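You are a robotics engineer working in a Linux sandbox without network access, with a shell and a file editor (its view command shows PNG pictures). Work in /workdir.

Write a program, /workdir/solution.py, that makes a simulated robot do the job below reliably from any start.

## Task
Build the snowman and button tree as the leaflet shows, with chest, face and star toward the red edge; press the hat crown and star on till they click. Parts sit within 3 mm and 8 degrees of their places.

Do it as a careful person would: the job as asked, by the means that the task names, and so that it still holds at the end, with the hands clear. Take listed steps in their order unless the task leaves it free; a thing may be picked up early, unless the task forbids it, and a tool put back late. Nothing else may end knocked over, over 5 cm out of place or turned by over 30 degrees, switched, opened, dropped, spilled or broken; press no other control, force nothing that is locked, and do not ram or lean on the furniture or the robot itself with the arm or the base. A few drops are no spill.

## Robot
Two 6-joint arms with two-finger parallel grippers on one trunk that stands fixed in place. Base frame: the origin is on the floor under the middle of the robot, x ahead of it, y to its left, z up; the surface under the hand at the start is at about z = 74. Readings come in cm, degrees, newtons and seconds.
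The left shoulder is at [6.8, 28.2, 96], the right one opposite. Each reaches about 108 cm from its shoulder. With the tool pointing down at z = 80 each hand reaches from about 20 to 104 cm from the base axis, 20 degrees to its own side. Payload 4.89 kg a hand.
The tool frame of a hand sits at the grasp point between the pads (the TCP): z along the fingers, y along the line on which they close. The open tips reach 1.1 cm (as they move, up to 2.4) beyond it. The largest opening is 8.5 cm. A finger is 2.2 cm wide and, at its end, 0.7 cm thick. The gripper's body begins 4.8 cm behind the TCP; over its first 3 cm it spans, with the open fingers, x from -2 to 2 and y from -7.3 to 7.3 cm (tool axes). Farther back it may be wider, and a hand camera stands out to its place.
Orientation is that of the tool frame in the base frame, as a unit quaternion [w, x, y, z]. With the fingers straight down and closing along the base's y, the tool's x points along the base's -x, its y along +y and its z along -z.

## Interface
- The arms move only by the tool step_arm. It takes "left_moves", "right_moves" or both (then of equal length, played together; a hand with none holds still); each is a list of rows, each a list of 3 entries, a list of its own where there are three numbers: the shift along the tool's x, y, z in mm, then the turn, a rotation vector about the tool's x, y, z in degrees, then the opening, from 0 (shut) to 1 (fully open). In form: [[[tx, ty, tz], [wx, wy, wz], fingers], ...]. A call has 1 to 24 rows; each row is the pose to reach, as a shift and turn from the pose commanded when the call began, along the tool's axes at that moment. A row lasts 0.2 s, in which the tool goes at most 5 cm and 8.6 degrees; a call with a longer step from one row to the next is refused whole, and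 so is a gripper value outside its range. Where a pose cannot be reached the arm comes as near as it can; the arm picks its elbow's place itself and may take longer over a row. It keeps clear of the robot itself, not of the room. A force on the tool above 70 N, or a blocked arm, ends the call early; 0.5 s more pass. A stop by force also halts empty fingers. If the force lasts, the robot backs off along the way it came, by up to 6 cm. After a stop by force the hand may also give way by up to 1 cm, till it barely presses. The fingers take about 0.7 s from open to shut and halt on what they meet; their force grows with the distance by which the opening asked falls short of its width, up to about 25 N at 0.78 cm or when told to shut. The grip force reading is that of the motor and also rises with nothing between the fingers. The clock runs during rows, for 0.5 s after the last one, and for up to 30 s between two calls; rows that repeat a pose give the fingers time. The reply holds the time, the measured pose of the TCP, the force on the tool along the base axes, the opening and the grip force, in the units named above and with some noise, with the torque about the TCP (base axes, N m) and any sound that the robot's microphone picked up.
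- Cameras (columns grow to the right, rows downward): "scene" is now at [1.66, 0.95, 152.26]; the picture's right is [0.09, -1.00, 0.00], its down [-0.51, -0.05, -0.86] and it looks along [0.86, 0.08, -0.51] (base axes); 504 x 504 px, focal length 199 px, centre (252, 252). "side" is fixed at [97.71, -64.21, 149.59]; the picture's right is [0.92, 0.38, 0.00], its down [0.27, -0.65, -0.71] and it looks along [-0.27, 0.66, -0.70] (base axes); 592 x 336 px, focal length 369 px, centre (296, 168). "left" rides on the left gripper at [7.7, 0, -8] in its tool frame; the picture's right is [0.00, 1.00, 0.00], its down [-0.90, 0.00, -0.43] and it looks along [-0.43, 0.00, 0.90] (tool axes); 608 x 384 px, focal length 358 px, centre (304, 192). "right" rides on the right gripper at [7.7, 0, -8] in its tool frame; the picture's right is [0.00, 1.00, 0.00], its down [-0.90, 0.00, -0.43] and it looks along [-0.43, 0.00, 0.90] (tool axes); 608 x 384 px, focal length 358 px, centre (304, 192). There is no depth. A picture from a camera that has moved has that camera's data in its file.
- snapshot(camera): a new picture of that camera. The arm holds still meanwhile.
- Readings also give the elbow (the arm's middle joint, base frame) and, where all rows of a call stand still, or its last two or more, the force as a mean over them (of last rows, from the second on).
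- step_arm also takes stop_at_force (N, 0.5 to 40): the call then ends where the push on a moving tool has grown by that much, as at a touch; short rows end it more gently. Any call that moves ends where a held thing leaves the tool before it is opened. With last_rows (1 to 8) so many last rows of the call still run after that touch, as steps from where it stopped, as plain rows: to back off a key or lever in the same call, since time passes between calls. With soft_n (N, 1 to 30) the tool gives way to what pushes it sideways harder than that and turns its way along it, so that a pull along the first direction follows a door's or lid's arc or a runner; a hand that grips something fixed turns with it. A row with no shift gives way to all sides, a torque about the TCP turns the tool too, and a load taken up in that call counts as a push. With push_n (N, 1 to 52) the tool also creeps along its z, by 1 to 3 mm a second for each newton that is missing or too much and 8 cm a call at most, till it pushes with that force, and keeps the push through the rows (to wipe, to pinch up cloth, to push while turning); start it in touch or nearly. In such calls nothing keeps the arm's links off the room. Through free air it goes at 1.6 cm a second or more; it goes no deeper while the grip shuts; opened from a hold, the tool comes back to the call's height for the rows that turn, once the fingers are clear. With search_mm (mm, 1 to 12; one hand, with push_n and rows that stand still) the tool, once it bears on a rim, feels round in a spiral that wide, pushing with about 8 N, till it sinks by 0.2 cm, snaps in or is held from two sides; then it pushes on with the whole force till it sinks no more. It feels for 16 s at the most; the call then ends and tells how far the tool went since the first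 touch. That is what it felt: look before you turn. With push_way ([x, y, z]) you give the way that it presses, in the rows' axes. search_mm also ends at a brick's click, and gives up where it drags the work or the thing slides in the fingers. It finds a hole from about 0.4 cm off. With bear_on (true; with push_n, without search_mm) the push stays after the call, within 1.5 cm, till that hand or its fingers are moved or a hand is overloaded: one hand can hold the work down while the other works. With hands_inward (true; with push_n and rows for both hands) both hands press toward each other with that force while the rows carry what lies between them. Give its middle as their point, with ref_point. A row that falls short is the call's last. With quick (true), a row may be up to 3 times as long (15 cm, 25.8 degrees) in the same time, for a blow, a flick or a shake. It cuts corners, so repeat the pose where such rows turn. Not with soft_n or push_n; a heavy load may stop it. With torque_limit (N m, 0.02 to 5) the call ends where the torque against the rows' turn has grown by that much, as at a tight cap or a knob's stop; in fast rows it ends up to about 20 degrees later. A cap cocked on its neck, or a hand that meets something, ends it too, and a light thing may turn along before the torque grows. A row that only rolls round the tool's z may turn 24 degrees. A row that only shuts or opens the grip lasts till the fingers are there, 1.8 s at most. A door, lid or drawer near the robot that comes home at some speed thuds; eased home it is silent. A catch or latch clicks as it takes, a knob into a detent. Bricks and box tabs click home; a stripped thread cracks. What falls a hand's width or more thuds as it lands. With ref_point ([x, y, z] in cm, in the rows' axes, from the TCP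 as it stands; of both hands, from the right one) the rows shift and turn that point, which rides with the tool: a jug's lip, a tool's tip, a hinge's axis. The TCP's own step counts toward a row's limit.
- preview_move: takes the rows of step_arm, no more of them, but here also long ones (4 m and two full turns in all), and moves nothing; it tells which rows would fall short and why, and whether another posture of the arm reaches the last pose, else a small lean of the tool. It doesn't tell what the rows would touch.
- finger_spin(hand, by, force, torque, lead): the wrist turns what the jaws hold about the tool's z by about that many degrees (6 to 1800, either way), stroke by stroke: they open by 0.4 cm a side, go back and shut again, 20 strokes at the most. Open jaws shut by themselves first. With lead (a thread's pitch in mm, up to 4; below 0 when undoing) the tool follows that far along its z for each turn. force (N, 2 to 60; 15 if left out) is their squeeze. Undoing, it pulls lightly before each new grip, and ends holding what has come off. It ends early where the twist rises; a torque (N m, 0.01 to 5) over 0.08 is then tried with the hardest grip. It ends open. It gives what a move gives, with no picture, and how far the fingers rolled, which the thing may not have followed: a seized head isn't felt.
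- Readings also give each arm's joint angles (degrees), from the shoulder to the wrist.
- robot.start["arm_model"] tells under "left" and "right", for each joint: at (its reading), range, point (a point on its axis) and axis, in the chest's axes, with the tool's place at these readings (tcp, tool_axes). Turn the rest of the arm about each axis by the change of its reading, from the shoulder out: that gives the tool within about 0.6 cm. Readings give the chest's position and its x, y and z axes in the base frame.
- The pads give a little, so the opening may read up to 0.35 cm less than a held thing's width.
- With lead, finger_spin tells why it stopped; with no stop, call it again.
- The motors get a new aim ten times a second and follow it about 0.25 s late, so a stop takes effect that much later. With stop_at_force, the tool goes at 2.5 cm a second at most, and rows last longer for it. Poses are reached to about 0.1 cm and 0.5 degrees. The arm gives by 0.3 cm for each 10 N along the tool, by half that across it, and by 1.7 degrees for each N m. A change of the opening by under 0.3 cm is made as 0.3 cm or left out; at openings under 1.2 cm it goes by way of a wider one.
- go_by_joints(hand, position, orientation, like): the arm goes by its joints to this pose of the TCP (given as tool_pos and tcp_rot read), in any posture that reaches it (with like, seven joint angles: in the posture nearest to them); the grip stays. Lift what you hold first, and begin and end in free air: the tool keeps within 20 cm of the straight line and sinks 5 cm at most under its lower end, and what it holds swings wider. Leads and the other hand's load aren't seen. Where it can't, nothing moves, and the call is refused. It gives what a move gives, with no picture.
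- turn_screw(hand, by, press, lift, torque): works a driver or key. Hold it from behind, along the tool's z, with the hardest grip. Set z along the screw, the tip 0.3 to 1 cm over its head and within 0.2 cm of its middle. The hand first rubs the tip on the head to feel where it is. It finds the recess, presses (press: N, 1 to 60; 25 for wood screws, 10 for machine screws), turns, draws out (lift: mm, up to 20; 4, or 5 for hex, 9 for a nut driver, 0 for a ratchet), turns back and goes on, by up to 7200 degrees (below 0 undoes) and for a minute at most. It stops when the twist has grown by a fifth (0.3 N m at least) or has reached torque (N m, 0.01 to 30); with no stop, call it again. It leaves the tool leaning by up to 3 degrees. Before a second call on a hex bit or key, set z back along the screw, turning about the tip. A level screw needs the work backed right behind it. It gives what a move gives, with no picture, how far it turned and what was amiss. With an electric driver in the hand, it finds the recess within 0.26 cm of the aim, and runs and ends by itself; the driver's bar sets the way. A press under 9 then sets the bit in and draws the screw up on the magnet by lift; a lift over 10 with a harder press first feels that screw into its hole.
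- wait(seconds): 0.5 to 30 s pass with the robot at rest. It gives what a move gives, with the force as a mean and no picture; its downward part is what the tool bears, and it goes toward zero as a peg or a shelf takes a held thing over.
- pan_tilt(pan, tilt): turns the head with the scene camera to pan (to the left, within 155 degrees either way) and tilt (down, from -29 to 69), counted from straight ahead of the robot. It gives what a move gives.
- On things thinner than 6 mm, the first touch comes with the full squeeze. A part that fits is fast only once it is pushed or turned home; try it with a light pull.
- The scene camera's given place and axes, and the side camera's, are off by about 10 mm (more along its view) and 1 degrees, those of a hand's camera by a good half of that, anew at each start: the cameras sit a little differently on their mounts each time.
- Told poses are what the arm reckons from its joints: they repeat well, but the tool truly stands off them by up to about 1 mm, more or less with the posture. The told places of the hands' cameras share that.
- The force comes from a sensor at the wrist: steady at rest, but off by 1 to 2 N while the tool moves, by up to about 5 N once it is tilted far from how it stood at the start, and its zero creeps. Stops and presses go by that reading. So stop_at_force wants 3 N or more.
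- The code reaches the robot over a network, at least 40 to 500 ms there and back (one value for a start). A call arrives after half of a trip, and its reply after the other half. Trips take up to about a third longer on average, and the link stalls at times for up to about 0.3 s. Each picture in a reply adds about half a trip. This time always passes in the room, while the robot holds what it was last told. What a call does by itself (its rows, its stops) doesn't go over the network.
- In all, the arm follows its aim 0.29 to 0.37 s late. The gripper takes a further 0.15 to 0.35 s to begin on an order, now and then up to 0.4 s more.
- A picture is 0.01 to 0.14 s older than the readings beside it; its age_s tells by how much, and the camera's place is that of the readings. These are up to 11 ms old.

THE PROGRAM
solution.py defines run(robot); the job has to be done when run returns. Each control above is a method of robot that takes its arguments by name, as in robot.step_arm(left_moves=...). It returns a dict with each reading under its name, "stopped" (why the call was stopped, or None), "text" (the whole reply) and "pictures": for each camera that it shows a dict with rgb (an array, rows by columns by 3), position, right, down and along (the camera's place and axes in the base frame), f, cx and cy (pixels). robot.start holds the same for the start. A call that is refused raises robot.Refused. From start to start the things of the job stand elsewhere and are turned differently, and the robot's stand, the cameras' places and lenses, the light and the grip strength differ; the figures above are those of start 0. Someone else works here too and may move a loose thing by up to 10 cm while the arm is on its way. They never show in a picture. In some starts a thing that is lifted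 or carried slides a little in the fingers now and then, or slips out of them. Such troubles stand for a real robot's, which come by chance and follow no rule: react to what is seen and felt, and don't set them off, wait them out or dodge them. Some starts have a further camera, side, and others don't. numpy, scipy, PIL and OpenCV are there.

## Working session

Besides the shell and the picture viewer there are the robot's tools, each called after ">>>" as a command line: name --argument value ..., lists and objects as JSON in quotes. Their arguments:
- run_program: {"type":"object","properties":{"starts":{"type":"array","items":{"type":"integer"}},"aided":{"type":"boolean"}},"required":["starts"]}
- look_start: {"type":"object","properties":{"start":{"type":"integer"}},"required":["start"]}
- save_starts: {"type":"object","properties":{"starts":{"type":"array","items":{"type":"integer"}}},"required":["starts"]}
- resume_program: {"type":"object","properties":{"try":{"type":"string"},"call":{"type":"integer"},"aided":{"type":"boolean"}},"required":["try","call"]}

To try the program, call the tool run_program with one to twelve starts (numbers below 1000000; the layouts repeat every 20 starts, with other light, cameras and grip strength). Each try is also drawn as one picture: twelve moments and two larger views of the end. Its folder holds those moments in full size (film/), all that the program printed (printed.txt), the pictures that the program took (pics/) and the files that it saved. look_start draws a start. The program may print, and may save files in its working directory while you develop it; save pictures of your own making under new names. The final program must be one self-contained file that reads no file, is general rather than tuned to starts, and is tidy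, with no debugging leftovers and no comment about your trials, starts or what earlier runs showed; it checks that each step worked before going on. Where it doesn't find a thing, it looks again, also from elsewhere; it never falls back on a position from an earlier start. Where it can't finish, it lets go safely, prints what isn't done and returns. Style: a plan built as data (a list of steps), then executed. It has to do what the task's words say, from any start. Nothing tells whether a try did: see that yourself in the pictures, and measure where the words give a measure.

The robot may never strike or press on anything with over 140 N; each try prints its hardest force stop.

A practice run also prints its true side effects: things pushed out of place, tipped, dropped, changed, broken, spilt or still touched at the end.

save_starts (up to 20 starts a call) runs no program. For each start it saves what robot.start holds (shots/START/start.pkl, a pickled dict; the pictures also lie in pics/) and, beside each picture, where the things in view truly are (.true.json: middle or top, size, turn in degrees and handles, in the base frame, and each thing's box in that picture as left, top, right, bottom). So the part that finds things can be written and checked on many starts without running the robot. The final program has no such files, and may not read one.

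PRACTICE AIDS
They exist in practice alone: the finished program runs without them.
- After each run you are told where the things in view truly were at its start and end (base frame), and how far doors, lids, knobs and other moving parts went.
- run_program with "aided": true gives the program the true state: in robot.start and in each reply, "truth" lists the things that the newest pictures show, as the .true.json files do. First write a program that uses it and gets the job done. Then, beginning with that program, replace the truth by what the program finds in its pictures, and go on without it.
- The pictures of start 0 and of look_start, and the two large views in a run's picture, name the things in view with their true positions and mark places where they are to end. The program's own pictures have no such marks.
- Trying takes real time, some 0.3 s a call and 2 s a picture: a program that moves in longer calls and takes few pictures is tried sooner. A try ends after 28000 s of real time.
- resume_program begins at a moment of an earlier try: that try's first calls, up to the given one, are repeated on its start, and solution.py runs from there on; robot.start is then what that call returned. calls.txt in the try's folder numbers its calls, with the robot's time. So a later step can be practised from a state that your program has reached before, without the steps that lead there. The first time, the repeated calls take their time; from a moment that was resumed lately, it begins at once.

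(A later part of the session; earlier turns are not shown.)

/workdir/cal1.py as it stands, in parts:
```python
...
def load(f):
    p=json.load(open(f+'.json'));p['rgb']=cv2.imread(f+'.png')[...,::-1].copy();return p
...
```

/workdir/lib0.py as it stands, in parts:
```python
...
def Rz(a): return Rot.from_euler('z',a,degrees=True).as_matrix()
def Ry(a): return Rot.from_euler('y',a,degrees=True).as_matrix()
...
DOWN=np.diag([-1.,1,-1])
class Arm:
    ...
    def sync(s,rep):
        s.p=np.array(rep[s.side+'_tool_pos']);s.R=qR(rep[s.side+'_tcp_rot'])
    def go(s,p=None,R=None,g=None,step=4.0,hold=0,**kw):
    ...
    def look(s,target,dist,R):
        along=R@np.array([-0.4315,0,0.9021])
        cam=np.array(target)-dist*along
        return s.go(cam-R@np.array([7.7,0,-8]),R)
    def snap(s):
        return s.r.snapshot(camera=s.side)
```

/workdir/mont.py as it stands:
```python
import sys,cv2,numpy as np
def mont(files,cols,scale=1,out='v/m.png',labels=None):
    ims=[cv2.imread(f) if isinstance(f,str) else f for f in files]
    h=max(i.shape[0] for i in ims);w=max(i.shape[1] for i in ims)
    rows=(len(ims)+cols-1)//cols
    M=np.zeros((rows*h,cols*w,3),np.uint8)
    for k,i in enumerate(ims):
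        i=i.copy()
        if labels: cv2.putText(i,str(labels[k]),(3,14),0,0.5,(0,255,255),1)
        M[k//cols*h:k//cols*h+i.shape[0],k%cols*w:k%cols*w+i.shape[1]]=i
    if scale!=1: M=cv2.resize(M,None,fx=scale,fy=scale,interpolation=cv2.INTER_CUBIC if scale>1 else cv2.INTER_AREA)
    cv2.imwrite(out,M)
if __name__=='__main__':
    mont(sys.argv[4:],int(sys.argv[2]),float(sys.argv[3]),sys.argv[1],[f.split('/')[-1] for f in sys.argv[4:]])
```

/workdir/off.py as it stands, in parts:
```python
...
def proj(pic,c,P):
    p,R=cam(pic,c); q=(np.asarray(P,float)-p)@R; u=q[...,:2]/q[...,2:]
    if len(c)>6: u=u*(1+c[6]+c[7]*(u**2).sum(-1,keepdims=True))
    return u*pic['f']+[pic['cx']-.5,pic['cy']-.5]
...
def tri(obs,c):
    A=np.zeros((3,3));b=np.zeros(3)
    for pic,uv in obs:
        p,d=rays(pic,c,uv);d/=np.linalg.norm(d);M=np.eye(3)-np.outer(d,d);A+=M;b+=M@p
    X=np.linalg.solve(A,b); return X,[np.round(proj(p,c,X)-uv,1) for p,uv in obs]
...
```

View /workdir/v/a.png

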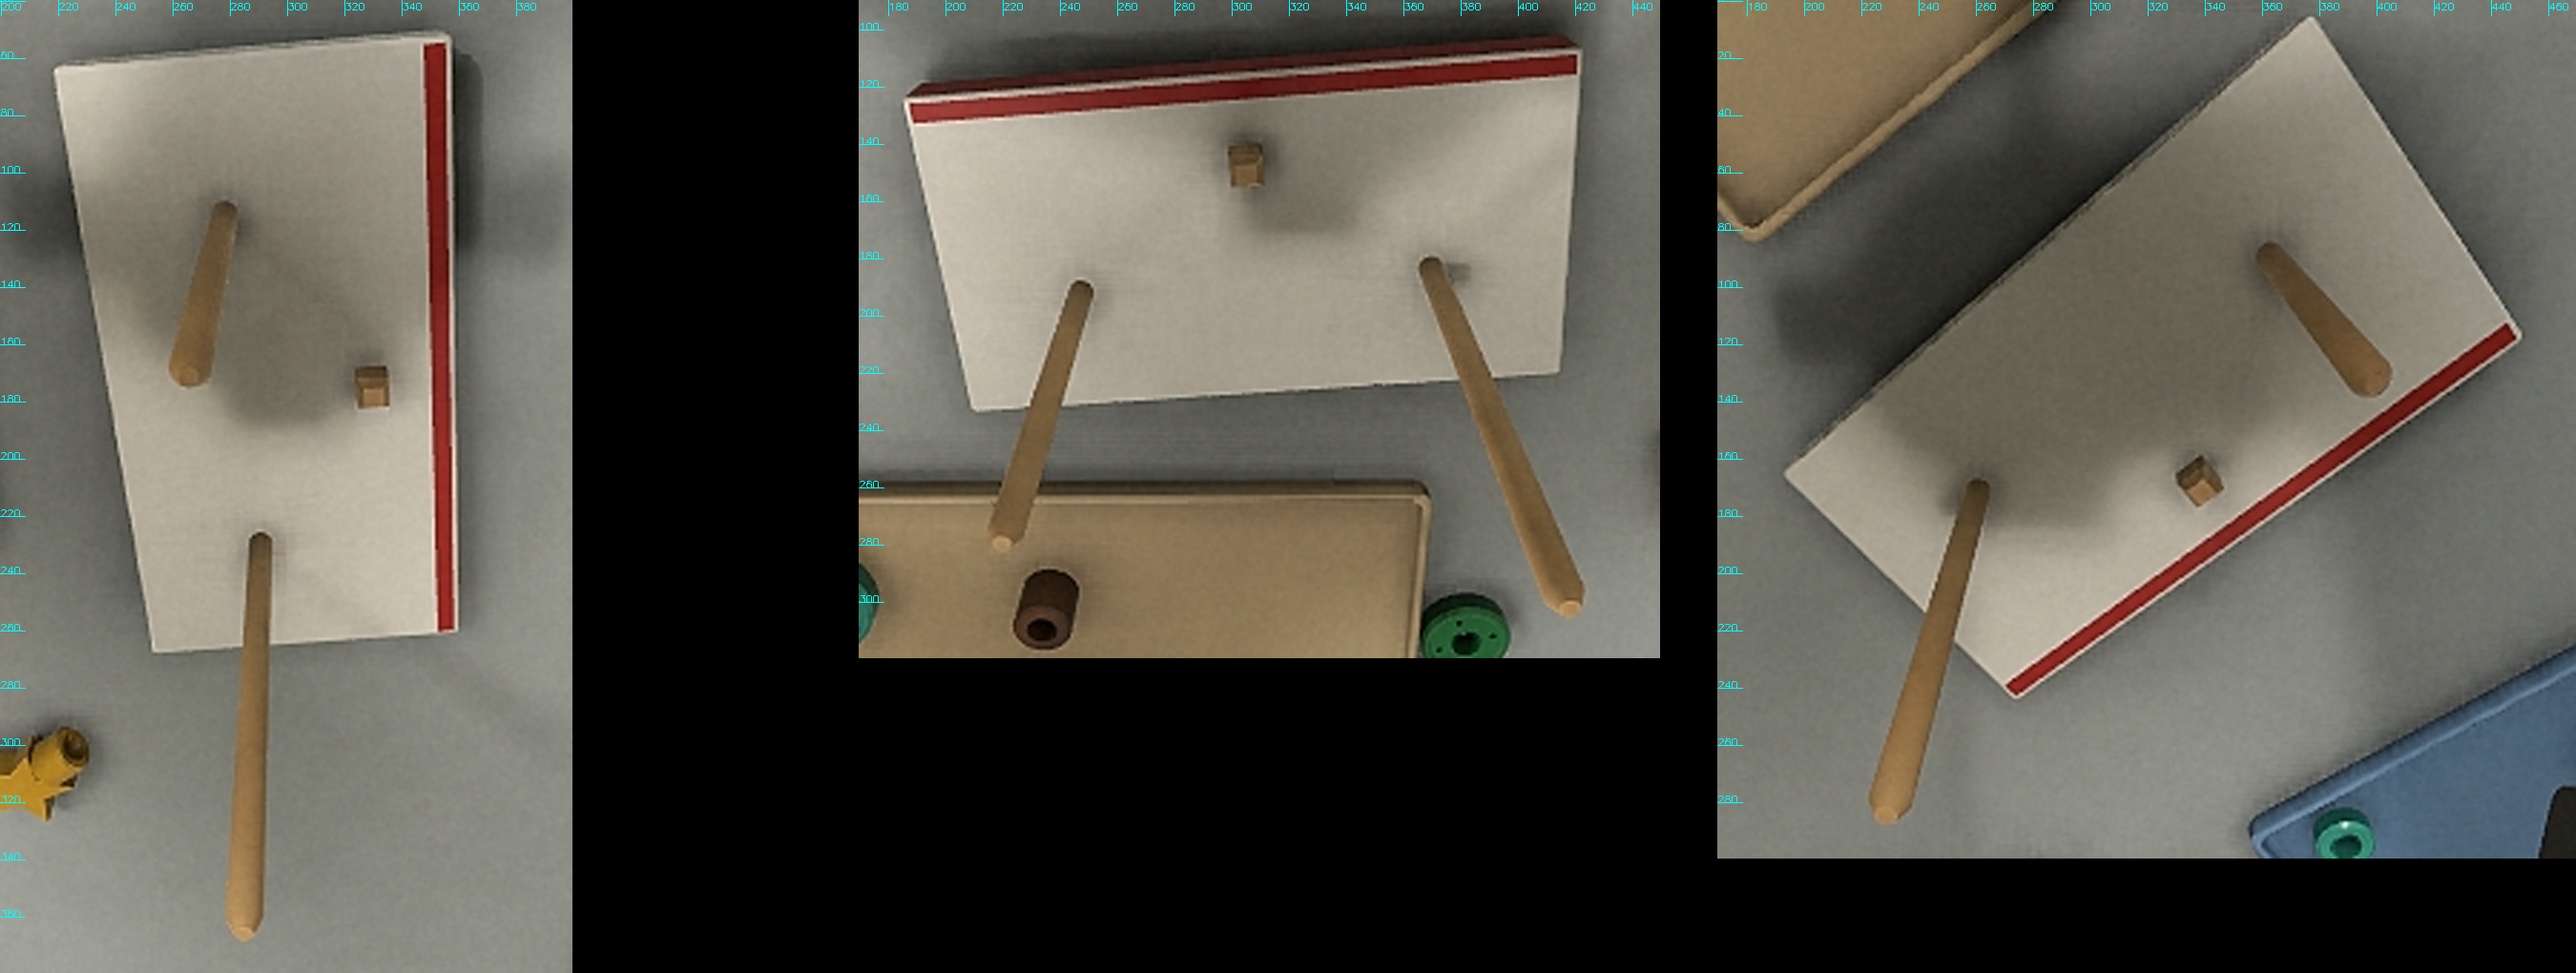

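```bash
cd /workdir; cat > m1.py <<'E'
from off import *
np.set_printoptions(suppress=True,linewidth=150,precision=2)
log=pickle.load(open('runs/004_start0/log2.pkl','rb'))
P=[l[1] for l in log]
c=np.array([-.12,-.05,1.4,-.25,.16,.44])
k=2700/2576
def a(x,y): return (P[4],np.array([x*k/3+200-.5,y*k/3+40-.5]))
def b(x,y): return (P[5],np.array([(x*k-900)/3+170-.5,y*k/3+90-.5]))
def d(x,y): return (P[6],np.array([(x*k-1800)/3+170-.5,y*k/3-.5]))
F=dict(long=[a(243,931),b(1570,608),d(1886,815)],short=[a(189,376),b(1002,543),d(2372,386)],
 longbase=[a(260,542),b(1431,267),d(1977,490)],shortbase=[a(224,212),b(1081,291),d(2270,254)],
 peg=[a(373,397),b(1246,177),d(2205,487)],
 c1=[a(54,70),b(973,411),d(2311,17)],c2=[a(449,35),b(904,101),d(2521,338)],c3=[a(458,631),b(1581,49),d(2016,698)],c4=[a(153,653),b(1560,371),d(1785,473)],
 s1=[a(423,45),b(914,125),d(2506,322)],s2=[a(445,43),b(909,104),d(2517,338)],s3=[a(454,629),b(1577,54),d(2016,695)],s4=[a(438,631),b(1577,72),d(2005,684)])
X={}
for n,o in F.items(): X[n],e=tri(o,c); print(n,X[n],np.abs(e).max())
o=sum(X[f'c{i}'] for i in (1,2,3,4))/4; ex=X['c2']+X['c1']-X['c3']-X['c4'];ex[2]=0;ex/=np.linalg.norm(ex);ey=np.cross([0,0,1],ex)
print(o,np.degrees(np.arctan2(ex[1],ex[0])))
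for n in X: print(n,np.array([(X[n]-o)@ex,(X[n]-o)@ey,X[n][2]]))
# trays, leaflet
for n,o in dict(blue=[(P[4],[464,228]),(P[6],[356,290]),(P[8],[408,183]),(P[10],[231,30])],tan=[(P[4],[196,232]),(P[5],[369,261]),(P[6],[181,83])],leaf=[(P[4],[427,287]),(P[6],[283,305]),(P[8],[402,273])]).items():
    print(n,tri([(p,np.array(u,float)) for p,u in o],c))
l3=pickle.load(open('runs/003_start0/log2.pkl','rb'));Q=[l[2]['pictures'].get('left') for l in l3]
for n,o in dict(b1=[(Q[0],[144,33]),(Q[1],[463,37]),(Q[3],[431,331]),(Q[4],[242,364]),(Q[7],[550,161])],b2=[(Q[0],[510,31]),(Q[1],[440,361]),(Q[4],[72,83]),(Q[6],[570,108])],b3=[(Q[0],[171,379]),(Q[1],[73,38]),(Q[4],[552,223])]).items():
    print(n,tri([(p,np.array(u,float)) for p,u in o],c))
E
python3 m1.py; cat runs/004_start0/printed.txt; python3 -c "
import pickle
log=pickle.load(open('runs/004_start0/log2.pkl','rb'))
for i in (0,13,16): r=log[i][2];print(i,r['t'],r['left_tool_pos'],r['left_tcp_rot'],r['left_joint angles'],r['left_elbow'],r['stopped'])"
```

```text
long [88.03 -1.18 91.21] 1.0
short [76.89 -1.92 88.35] 1.6
longbase [88.08 -1.17 75.98] 0.7
shortbase [76.84 -1.97 75.9 ] 0.5
peg [82.11  2.38 77.34] 0.5
c1 [72.86 -6.46 75.97] 0.7
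c2 [72.09  4.33 75.97] 0.9
c3 [91.89  5.75 75.94] 0.6
c4 [92.7  -5.1  75.89] 0.6
s1 [72.3   3.62 76.06] 0.5
s2 [72.24  4.24 76.04] 0.6
s3 [91.78  5.61 75.99] 0.6
s4 [91.87  5.06 75.94] 0.5
[82.38 -0.37 75.94] -175.98543581313967
long [-5.57  1.2  91.21]
short [ 5.59  1.17 88.35]
longbase [-5.62  1.2  75.98]
shortbase [ 5.64  1.21 75.9 ]
peg [ 0.08 -2.77 77.34]
c1 [ 9.93  5.41 75.97]
c2 [ 9.94 -5.41 75.97]
c3 [-9.91 -5.44 75.94]
c4 [-9.96  5.44 75.89]
s1 [ 9.78 -4.69 76.06]
s2 [ 9.79 -5.31 76.04]
s3 [-9.79 -5.31 75.99]
s4 [-9.84 -4.76 75.94]
blue (array([88.89, 16.45, 74.83]), [array([ 1.1, -0.4]), array([-0.4,  0.3]), array([-3.7,  0.5]), array([-2.7, -1.1])])
tan (array([ 88.99, -10.85,  74.76]), [array([-0.6, -0.7]), array([0.7, 0.3]), array([0.6, 0.7])])
leaf (array([97.06, 13.97, 74.08]), [array([-0.2, -0.7]), array([ 0.4, -0.7]), array([1.3, 1.8])])
b1 (array([60.28, 16.57, 75.14]), [array([1.3, 1.1]), array([-0.3, -1.6]), array([-1.3,  0.7]), array([0.1, 0.8]), array([ 0.4, -0.1])])
b2 (array([60.23, 43.2 , 75.26]), [array([-0.7, -0.1]), array([-0.1, -0.9]), array([-1.4, -1.7]), array([-1.2,  0.7])])
b3 (array([88.72, 16.56, 75.33]), [array([2.5, 0.3]), array([ 0.5, -1.8]), array([0.5, 1. ])])
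STOP stopped in row 6 (left hand): the arm was blocked (forearm on something outside); the commanded pose is now the measured one
gift 2.6 24.3
crown 2.6 25.0
0 7.3 [63.0, 9.49, 126.48] [0.381, 0.597, 0.598, -0.376] [-2.8, 9.6, 0.0, 80.8, 85.2, 25.4, -96.0] [13.1, 41.71, 137.91] None
13 80.7 [62.06, 8.09, 111.91] [0.406, 0.577, 0.581, -0.406] [-2.3, 13.4, 0.0, 101.0, 108.4, 20.0, -96.1] [15.91, 41.71, 137.3] None
16 107.4 [62.08, 8.06, 111.91] [0.407, 0.577, 0.581, -0.405] [-2.3, 13.4, 0.0, 101.0, 108.8, 20.0, -95.9] [15.89, 41.71, 137.29] None
```

```bash
cd /workdir; cat > m2.py <<'E'
from off import *
def ortho(pic,c,x0,x1,y0,y1,s,z=74):
    X,Y=np.meshgrid(np.arange(x1,x0,-1/s),np.arange(y1,y0,-1/s),indexing='ij')
    P=np.stack([X,Y,np.full_like(X,z)],-1);u=proj(pic,c,P).astype(np.float32)
    im=cv2.remap(pic['rgb'][...,::-1].copy(),u[...,0],u[...,1],cv2.INTER_LINEAR)
    for y in range(-60,90,20): cv2.line(im,(int((y1-y)*s),0),(int((y1-y)*s),12),(0,255,255));cv2.putText(im,str(y),(int((y1-y)*s),22),0,.35,(0,255,255))
    for x in range(40,140,20): cv2.line(im,(0,int((x1-x)*s)),(12,int((x1-x)*s)),(0,255,255));cv2.putText(im,str(x),(12,int((x1-x)*s)),0,.35,(0,255,255))
    return im
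if __name__=='__main__':
    ims=[]
    for i in range(20):
        s=pickle.load(open(f'shots/{i}/start.pkl','rb'));ims.append(ortho(s['pictures']['scene'],np.zeros(6),25,135,-70,85,2.8))
    mont(ims,4,1,'v/a.png',list(range(20)))
E
python3 m2.py
```

```text
(no output)
```

View /workdir/v/a.png

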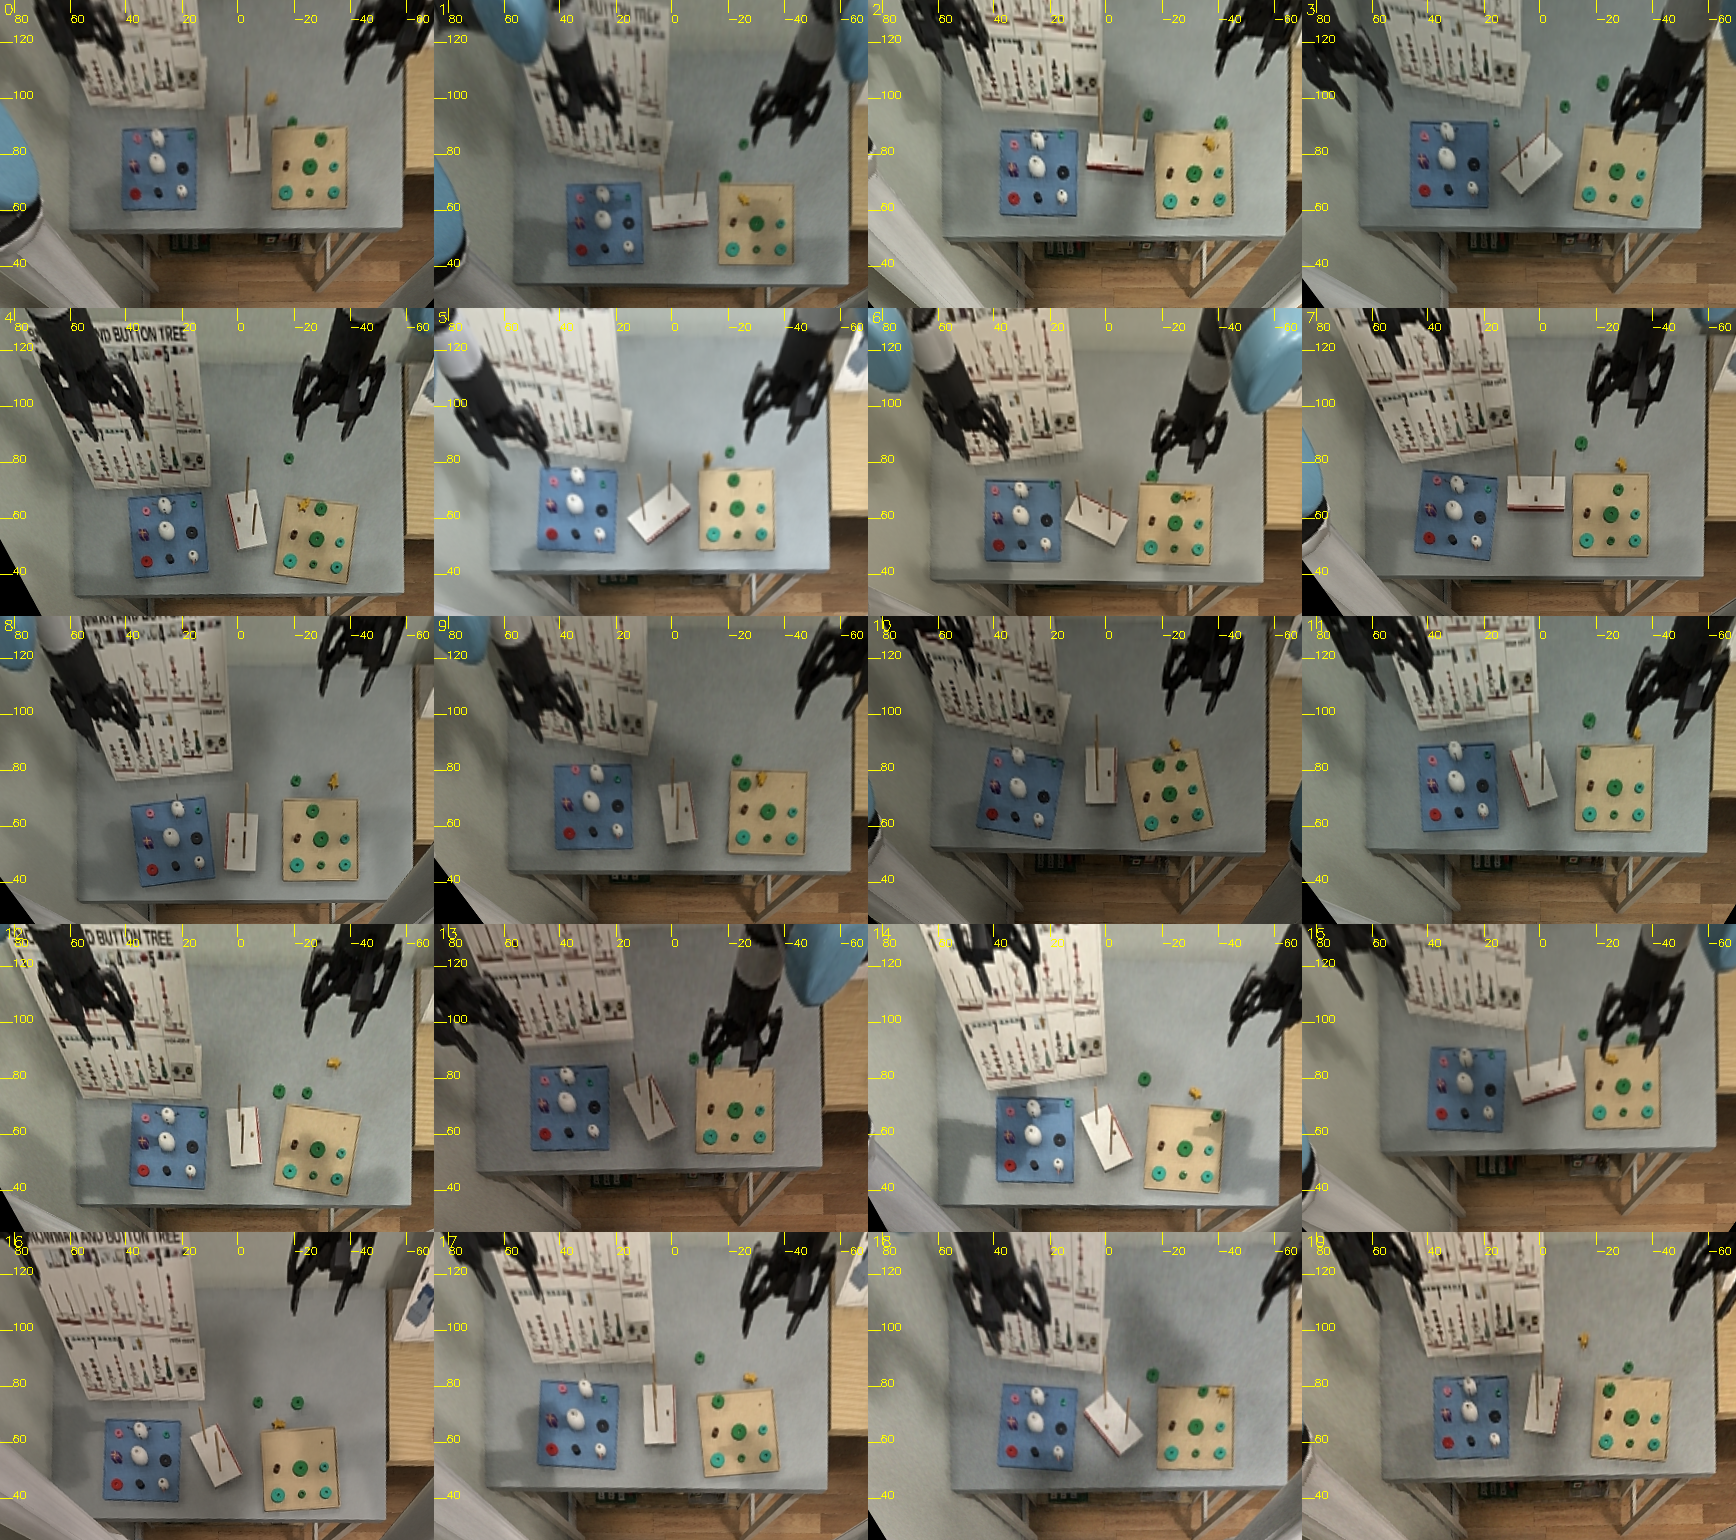

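```bash
cd /workdir; cat > ex.py <<'E'
def tip(gap): return 2.4-5.715*(1-np.sqrt(1-(gap/11.43-.109)**2))
def run(robot):
    A={'l':Arm(robot,'left'),'r':Arm(robot,'right')}
    log=[];T={}
    def upd(rep):
        for t in rep.get('truth',[]): T[t['name']]=t
    upd(robot.start)
    def S(a,tag):
        r=a.snap(); upd(r); log.append((tag,r['pictures'][a.side]))
    def say(tag,a):
        r=a.rep;print(' ',tag,r['t'],r[a.side+'_tool_pos'],r[a.side+'_wrist_force'],r[a.side+'_finger_gap'],r[a.side+'_gripper_force'],[l for l in r['text'].split('\n') if l.split(':')[0] not in r or 'sound' in l or 'heard' in l],[k for k in r if 'sound' in k])
    Ro=lambda psi,th:Rz(psi)@Ry(th)@DOWN
    psi={'l':130,'r':-130}
    for k,a in A.items():
        a.go([50,28 if k=='l' else -28,105],Ro(psi[k]/2,15));a.go(R=Ro(psi[k],30))
    sb=np.array(T['large snowball']['centre']);hd=np.array(T['hat brim']['centre']);sc=np.array(T['scarf ring']['centre'])
    T['crown']={'centre':list(sc-(sb-hd))}
    seq=[('tree trunk','r',1,2.2,2.2,.3),('large snowball','l',0,5.4,4.4,1.3),('snowman chest','l',0,4.4,3.7,1.0),('scarf ring','l',0,4,1,.15),('snowman head','l',0,3.6,3,.6),('hat brim','l',0,4.2,.9,.15),('hat band','l',0,2.7,.9,.15),('crown','l',0,2.6,2,.3)]
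    seq+=[(n+' tree button','r',1,d,1.1,.15) for n,d in (('widest green',5.4),('widest teal',5),('large teal',4),('medium teal',3.2),('small green',2.7))]
    top=[76,76]
    for n,k,rod,d,h,low in seq:
        a=A[k];c=np.array(T[n]['centre']);c[2]=74.5
        if n=='snowman head': c[:2]+=Rz(T[n]['yaw'])[:2,1]*.65
        R=Ro(psi[k],30)
        corner=R@[-1.1,0,tip(d)];off=-corner+[0,0,low]+Rz(psi[k])@[.15,0,0]
        print(n)
        a.go([*(c+off)[:2],100],R,g=min(1,(d+1.5)/8.5));say('over',a)
        a.go(c+off+[0,0,2]);a.go(c+off,stop_at_force=8);say('down',a)
        a.go(g=0);say('shut',a);S(a,n+' grip')
        a.go([*(c+off)[:2],98]);say('up',a)
        b=T['snow board'];tp=np.array(b['centre'])+Rz(b['yaw'])@[(-5.6,5.6)[rod],1.2,0];tp[2]=(91.2,88.4)[rod]
        a.go([*(tp+off)[:2],98]);S(a,n+' over');say('carried',a)
        a.go(tp+off+[0,0,.4]);
        a.go(tp+off-[0,0,1.2],step=.4,stop_at_force=5);say('enter',a)
        if a.rep['stopped'] and n!='crown': S(a,n+' stuck')
        z=max(top[rod]+.1,tp[2]-12.5)
        if n=='crown':
            for dz in (0.3,.1,-.1,-.3,-.6):
                a.go([*(tp+off)[:2],top[rod]+off[2]+dz],hold=3);say('press',a)
        else: a.go([*(tp+off)[:2],z+off[2]],step=1,stop_at_force=8);say('seat',a)
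        S(a,n+' seated')
        a.go(g=min(1,(d+1.5)/8.5));say('open',a)
        a.go([*(tp+off)[:2],98]);top[rod]+=h;say('away',a)
        if n in('tree trunk','crown'): a.go([50,28 if k=='l' else -28,105])
        S(a,n+' after');print('   ',T.get(n),T['snow board']['centre'],T['snow board']['yaw'])
    pickle.dump(log,open('log2.pkl','wb'))
E
cat lib0.py ex.py > solution.py
```

```text
(no output)
```

>>> run_program --starts '[17]' --aided true

```text
start 17: the program ran to its end; ended at 358 s after 205 calls; force stops 0; side effects: none; picture: runs/005_start17/film.png
truly, at the start (base frame, cm): snow board middle [67.6, 2.4, 82.6], turned 1.0 degrees; large snowball middle [64.6, 30.6, 76.7], turned -93.0 degrees; snowman chest middle [75.1, 27.4, 76.3], turned -1.0 degrees; scarf ring middle [55.8, 39.5, 75.0], turned -93.0 degrees; snowman head middle [54.3, 22.6, 76.0], turned -93.0 degrees; hat brim middle [64.2, 22.1, 74.9], turned -93.0 degrees; hat band middle [76.6, 35.8, 74.9], turned 74.0 degrees; tree trunk middle [61.8, -16.9, 75.6], turned -84.0 degrees; widest green tree button middle [62.6, -25.4, 75.0], turned -84.0 degrees; widest teal tree button middle [52.6, -17.8, 75.0], turned -84.0 degrees; large green tree button middle [73.0, -18.0, 75.0], turned -44.0 degrees; large teal tree button middle [54.3, -34.7, 75.0], turned -84.0 degrees; medium green tree button middle [88.7, -11.7, 74.5], turned 125.0 degrees; medium teal tree button middle [63.5, -33.8, 75.0], turned -84.0 degrees; small green tree button middle [53.5, -26.3, 75.0], turned -84.0 degrees; small teal tree button middle [73.3, 21.7, 75.0], turned -93.0 degrees
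truly, at the end (base frame, cm): snow board middle [67.6, 2.4, 82.6], turned 1.0 degrees; large snowball middle [62.0, 3.4, 78.2], turned -93.0 degrees; snowman chest middle [62.0, 3.5, 82.2], turned 0.0 degrees; scarf ring middle [62.0, 3.5, 84.6], turned -92.0 degrees; snowman head middle [61.2, 3.5, 86.6], turned -93.0 degrees; hat brim middle [61.9, 3.5, 88.5], turned -93.0 degrees; hat band middle [61.9, 3.4, 89.4], turned 74.0 degrees; tree trunk middle [73.2, 3.7, 77.1], turned -84.0 degrees; widest green tree button middle [73.2, 3.7, 78.7], turned -84.0 degrees; widest teal tree button middle [73.2, 3.7, 79.8], turned -84.0 degrees; large green tree button middle [73.0, -18.0, 75.0], turned -44.0 degrees; large teal tree button middle [73.2, 3.7, 80.9], turned -84.0 degrees; medium green tree button middle [88.7, -11.7, 74.5], turned 125.0 degrees; medium teal tree button middle [73.1, 3.7, 82.0], turned -84.0 degrees; small green tree button middle [73.2, 3.7, 83.1], turned -84.0 degrees; small teal tree button middle [73.3, 21.7, 75.0], turned -93.0 degrees
'size': [5.0, 5.0, 1.1], 'yaw': -84.0, 'tilt': 0, 'foot_top_z': [79.3, 80.4]} [67.6, 2.4, 82.6] 1.0
large teal tree button
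  over 280.2 [54.14, -34.9, 100.01] [0.3, -1.1, 0.2] 5.54 0.0 [] []
  down 284.1 [54.14, -34.9, 77.14] [-0.1, -0.9, 0.8] 5.54 0.0 [] []
  shut 286.6 [54.12, -34.9, 77.15] [0.0, -0.9, 0.8] 4.06 34.7 [] []
  up 289.2 [54.09, -34.91, 98.04] [-0.4, -1.1, 0.3] 4.06 34.5 [] []
  carried 292.6 [72.95, 3.51, 98.03] [-0.3, -1.5, 0.9] 4.06 34.3 [] []
  enter 296.4 [73.0, 3.46, 89.86] [0.0, -0.5, 0.4] 4.06 34.9 [] []
  seat 300.1 [73.01, 3.49, 83.14] [0.3, -0.7, 0.1] 4.06 34.8 [] []
  open 302.1 [73.01, 3.49, 83.15] [0.2, -0.4, 0.2] 5.54 0.2 [] []
  away 303.8 [72.97, 3.47, 98.0] [0.2, -1.0, 0.1] 5.54 0.1 [] []
    {'name': 'large teal tree button', 'centre': [73.2, 3.7, 80.9], 'size': [4.0, 4.0, 1.1], 'yaw': -84.0, 'tilt': 0, 'foot_top_z': [80.4, 81.5]} [67.6, 2.4, 82.6] 1.0
medium teal tree button
  over 307.2 [63.26, -34.03, 99.97] [0.0, -0.6, 0.5] 4.72 0.0 [] []
  down 311.3 [63.37, -34.07, 77.23] [0.3, -1.6, 0.8] 4.72 0.1 [] []
  shut 313.7 [63.37, -34.07, 77.24] [0.3, -1.4, 1.5] 3.16 34.4 [] []
  up 316.4 [63.27, -34.09, 98.04] [0.0, -0.9, 0.2] 3.16 34.4 [] []
  carried 320.2 [72.92, 3.41, 98.02] [0.2, -1.2, 0.3] 3.16 34.8 [] []
  enter 324.8 [72.94, 3.43, 89.89] [0.8, -0.3, 0.5] 3.16 34.6 [] []
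  seat 328.0 [72.96, 3.47, 84.36] [0.1, -0.4, 0.9] 3.16 34.9 [] []
  open 330.0 [72.96, 3.46, 84.36] [0.3, -0.2, 0.9] 4.68 0.0 [] []
  away 331.8 [72.94, 3.42, 98.0] [0.1, -0.5, 0.7] 4.68 0.1 [] []
    {'name': 'medium teal tree button', 'centre': [73.1, 3.7, 82.0], 'size': [3.2, 3.2, 1.1], 'yaw': -84.0, 'tilt': 0, 'foot_top_z': [81.5, 82.6]} [67.6, 2.4, 82.6] 1.0
small green tree button
  over 335.1 [53.23, -26.54, 100.0] [0.2, -0.4, 0.6] 4.21 0.1 [] []
  down 339.0 [53.24, -26.63, 77.28] [0.2, -0.6, 0.7] 4.21 0.1 [] []
  shut 340.8 [53.24, -26.63, 77.28] [0.1, -0.6, 1.2] 2.69 34.9 [] []
  up 343.6 [53.26, -26.64, 98.08] [0.0, -0.7, 0.1] 2.69 34.9 [] []
  carried 346.6 [72.86, 3.42, 98.0] [0.1, -1.3, 0.4] 2.69 34.8 [] []
  enter 350.5 [72.97, 3.4, 89.97] [0.0, -0.8, 0.7] 2.69 35.0 [] []
  seat 353.2 [72.95, 3.4, 85.44] [0.0, -0.7, 0.4] 2.69 34.8 [] []
  open 355.5 [72.96, 3.39, 85.46] [-0.1, -0.7, 0.5] 4.25 0.1 [] []
  away 357.2 [72.94, 3.41, 98.04] [0.2, -1.0, 0.0] 4.25 0.1 [] []
    {'name': 'small green tree button', 'centre': [73.2, 3.7, 83.1], 'size': [2.7, 2.7, 1.1], 'yaw': -84.0, 'tilt': 0, 'foot_top_z': [82.6, 83.7]} [67.6, 2.4, 82.6] 1.0
```

```bash
cd /workdir; grep -v -E "^  (over|up|carried|away|open)" runs/005_start17/printed.txt | cut -c1-170 | head -62; python3 -c "
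from mont import *
import pickle,glob
log=pickle.load(open(sorted(glob.glob('runs/*/log2.pkl'))[-1],'rb'))
I=[i for i,l in enumerate(log) if any(l[0]==a+' '+b for a in ('tree trunk','large snowball','snowman chest','crown','widest teal tree button') for b in ('grip','over','seated'))]
mont([log[i][1]['rgb'][...,::-1] for i in I],3,.9,'v/a.png',[log[i][0] for i in I])
"
```

```text
tree trunk
  down 17.1 [61.57, -17.2, 77.43] [0.2, -0.1, 0.8] 3.67 0.0 [] []
  shut 18.6 [61.56, -17.2, 77.43] [-0.1, -0.5, 0.5] 2.18 35.3 [] []
  enter 29.1 [72.93, 3.37, 90.16] [0.2, -0.2, 0.0] 2.18 34.3 [] []
  seat 34.5 [72.96, 3.41, 79.05] [0.6, -0.2, 0.3] 2.18 34.5 [] []
    {'name': 'tree trunk', 'centre': [73.2, 3.7, 77.1], 'size': [2.2, 2.2, 2.2], 'yaw': -84.0, 'tilt': 0, 'foot_top_z': [76.0, 78.2]} [67.6, 2.4, 82.6] 1.0
large snowball
  down 47.4 [64.46, 30.75, 78.09] [0.7, -1.0, -2.0] 6.9 0.1 [] []
  shut 49.6 [64.46, 30.75, 78.1] [0.5, -1.1, -1.9] 5.38 34.5 [] []
  enter 58.1 [61.93, 3.59, 93.62] [1.0, -1.2, -2.3] 5.38 34.4 [] []
  seat 63.6 [61.85, 3.6, 82.32] [0.8, -1.2, -2.4] 5.38 34.7 [] []
    {'name': 'large snowball', 'centre': [62.0, 3.4, 78.2], 'size': [5.4, 5.4, 4.4], 'yaw': -93.0, 'tilt': 0, 'foot_top_z': [76.0, 80.4]} [67.6, 2.4, 82.6] 1.0
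snowman chest
  down 74.3 [74.96, 27.62, 77.98] [1.1, -1.0, -1.8] 5.97 0.1 [] []
  shut 76.7 [74.95, 27.62, 77.99] [1.1, -1.1, -1.6] 4.49 34.6 [] []
  enter 85.5 [61.85, 3.68, 93.47] [0.9, -1.7, -2.2] 4.49 34.8 [] []
  seat 90.3 [61.84, 3.68, 83.96] [0.5, -1.3, -2.3] 4.49 34.7 [] []
    {'name': 'snowman chest', 'centre': [62.0, 3.4, 82.2], 'size': [8.6, 4.5, 3.7], 'yaw': 0.0, 'tilt': 0, 'foot_top_z': [80.4, 84.1]} [67.6, 2.4, 82.6] 1.0
scarf ring
  down 101.7 [55.61, 39.7, 77.12] [0.9, -1.0, -1.6] 5.54 0.1 [] []
  shut 103.9 [55.6, 39.7, 77.13] [0.8, -1.2, -1.4] 4.02 35.1 [] []
  enter 113.2 [61.82, 3.7, 92.65] [1.0, -1.2, -1.9] 4.02 35.3 [] []
  seat 116.5 [61.81, 3.7, 86.86] [0.5, -1.1, -1.9] 4.02 34.8 [] []
    {'name': 'scarf ring', 'centre': [62.0, 3.5, 84.6], 'size': [4.0, 4.0, 1.0], 'yaw': -92.0, 'tilt': 0, 'foot_top_z': [84.1, 85.1]} [67.6, 2.4, 82.6] 1.0
snowman head
  down 127.1 [54.74, 22.76, 77.66] [0.9, -0.7, -1.7] 5.15 0.1 [] []
  shut 129.5 [54.74, 22.76, 77.67] [0.9, -1.0, 0.7] 3.59 34.7 [] []
  enter 137.9 [61.78, 3.74, 93.11] [0.6, -1.0, -2.1] 3.59 34.8 [] []
  seat 140.8 [61.77, 3.7, 88.33] [0.9, -0.9, -2.2] 3.59 34.6 [] []
    {'name': 'snowman head', 'centre': [61.3, 3.5, 86.6], 'size': [3.6, 4.9, 3.0], 'yaw': -93.0, 'tilt': 0, 'foot_top_z': [85.1, 88.1]} [67.6, 2.4, 82.6] 1.0
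hat brim
  down 150.9 [64.03, 22.28, 77.13] [0.4, -0.8, -2.1] 5.77 0.1 [] []
  shut 153.1 [64.02, 22.29, 77.12] [0.5, -0.7, -2.2] 4.21 34.4 [] []
  enter 161.4 [61.81, 3.67, 92.63] [1.5, -1.1, -1.1] 4.21 34.5 [] []
  seat 163.0 [61.82, 3.65, 90.84] [0.9, -1.5, -2.2] 4.21 34.4 [] []
    {'name': 'hat brim', 'centre': [62.0, 3.5, 88.5], 'size': [4.2, 4.2, 0.9], 'yaw': -93.0, 'tilt': 0, 'foot_top_z': [88.1, 89.0]} [67.6, 2.3, 82.6] 1.0
hat band
  down 173.7 [76.35, 36.08, 77.25] [0.9, -0.7, -1.8] 4.25 0.1 [] []
  shut 176.2 [76.34, 36.08, 77.25] [1.0, -0.4, -1.5] 2.65 34.7 [] []
  enter 185.3 [61.74, 3.64, 92.77] [1.0, -0.7, -1.4] 2.65 34.4 [] []
  seat 186.6 [61.75, 3.63, 91.8] [0.8, -0.8, -1.4] 2.65 34.3 [] []
    {'name': 'hat band', 'centre': [61.9, 3.4, 89.4], 'size': [2.7, 2.7, 0.9], 'yaw': 74.0, 'tilt': 0, 'foot_top_z': [89.0, 89.9]} [67.6, 2.3, 82.6] 1.0
crown
  down 197.1 [55.13, 31.25, 77.37] [1.1, -0.8, -1.5] 4.25 0.1 [] []
  shut 199.3 [55.17, 31.25, 77.38] [0.9, -0.9, -1.9] 2.61 34.8 [] []
  enter 208.2 [61.76, 3.65, 92.92] [1.4, -0.3, -1.1] 2.61 35.1 [] []
  press 209.9 [61.77, 3.66, 93.1] [1.1, -0.7, -1.8] 2.61 34.3 [] []
  press 211.7 [61.75, 3.65, 92.94] [1.3, -0.5, -0.4] 2.61 34.7 [] []
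  press 213.5 [61.75, 3.66, 92.92] [1.0, -0.5, 2.7] 2.61 34.6 [] []
  press 215.2 [61.78, 3.67, 92.82] [1.5, -0.4, 4.6] 2.61 34.4 ['heard: snap'] []
  press 217.0 [61.78, 3.67, 92.81] [0.1, -0.2, 10.6] 2.61 34.6 [] []
    {'centre': [np.float64(55.400000000000006), np.float64(31.0), np.float64(73.2)]} [67.6, 2.4, 82.6] 1.0
widest green tree button
  down 229.4 [62.52, -25.55, 76.94] [-0.2, -1.0, 0.4] 6.94 0.0 [] []
  shut 231.8 [62.52, -25.56, 76.95] [-0.2, -0.8, -0.1] 5.38 34.5 [] []
  enter 241.0 [73.05, 3.59, 89.65] [-0.6, -0.9, 0.6] 5.38 34.2 [] []
  seat 245.6 [73.05, 3.57, 80.81] [-0.3, -0.4, 0.0] 5.38 34.4 [] []
    {'name': 'widest green tree button', 'centre': [73.2, 3.7, 78.7], 'size': [5.4, 5.4, 1.1], 'yaw': -84.0, 'tilt': 0, 'foot_top_z': [78.2, 79.3]} [67.6, 2.4, 82.6] 1.0
widest teal tree button
  down 256.7 [52.49, -17.95, 76.97] [0.4, -1.4, 0.2] 6.55 0.0 [] []
  shut 259.1 [52.49, -17.95, 77.0] [0.0, -1.0, 0.5] 4.95 34.3 [] []
  enter 268.1 [72.99, 3.53, 89.68] [0.1, -0.6, 0.1] 4.95 34.5 [] []
```

View /workdir/v/a.png

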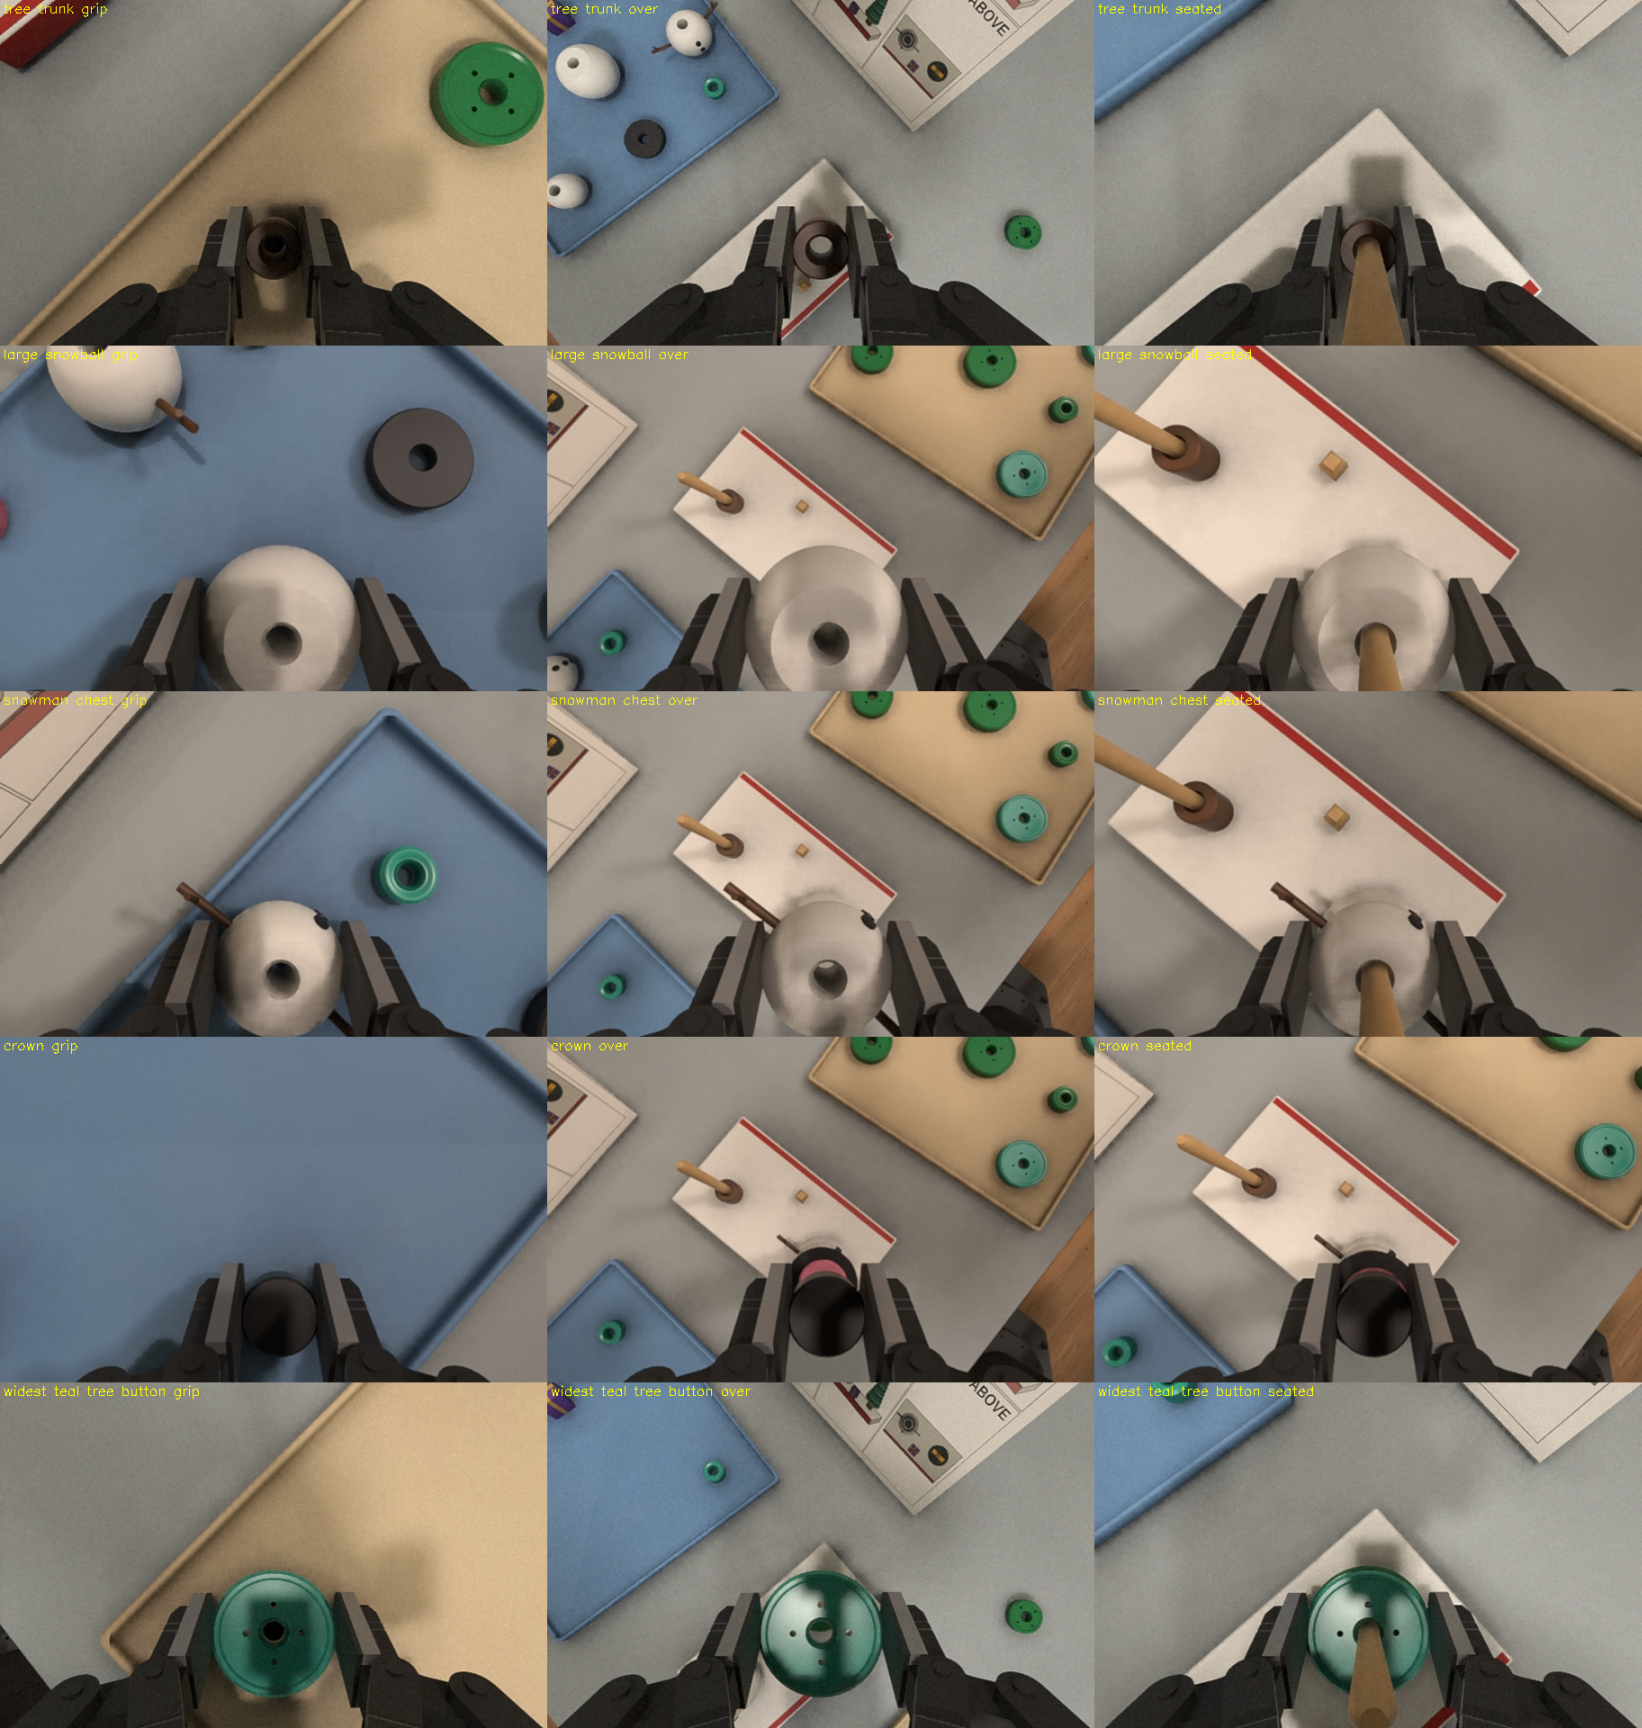

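```bash
cd /workdir; cat > ex.py <<'E'
def run(robot):
    A={'l':Arm(robot,'left'),'r':Arm(robot,'right')}
    log=[];T={t['name']:t for t in robot.start['truth']}
    def S(a,tag):
        r=a.snap(); log.append((tag,a.side,r['pictures'][a.side],a.rep))
    Ro=lambda psi,th:Rz(psi)@Ry(th)@DOWN
    def view(a,t,d,psi,th,tag):
        a.look(t,d,Ro(psi,th));S(a,tag)
        if np.linalg.norm(a.p-a.rep[a.side+'_tool_pos'])>.5: print('short',tag,psi,th);a.sync(a.rep)
    b=np.array(T['snow board']['centre']);b[2]=80
    L,Rr=A['l'],A['r']
    view(L,np.array(T['large snowball']['centre'])+[6,0,0],40,0,15,'tray')
    view(Rr,np.array(T['widest green tree button']['centre']),38,0,20,'tray')
    view(Rr,np.array(T['widest green tree button']['centre'])+[20,3,0],38,0,5,'back')
    for a,s in ((Rr,-1),(L,1)):
        for psi,th in ((0,-15),(0,15),(s*60,20),(s*130,30)): view(a,b,32,psi,th,'board')
        a.go([50,28*s,108],Ro(s*60,10));a.go(R=DOWN)
    for psi,th in ((0,20),(-80,15),(80,15)):
        view(Rr,[75,-33,75],36,psi,th,'s');
    pickle.dump((log,T),open('log2.pkl','wb'))
E
cat lib0.py ex.py > solution.py
```

```text
(no output)
```

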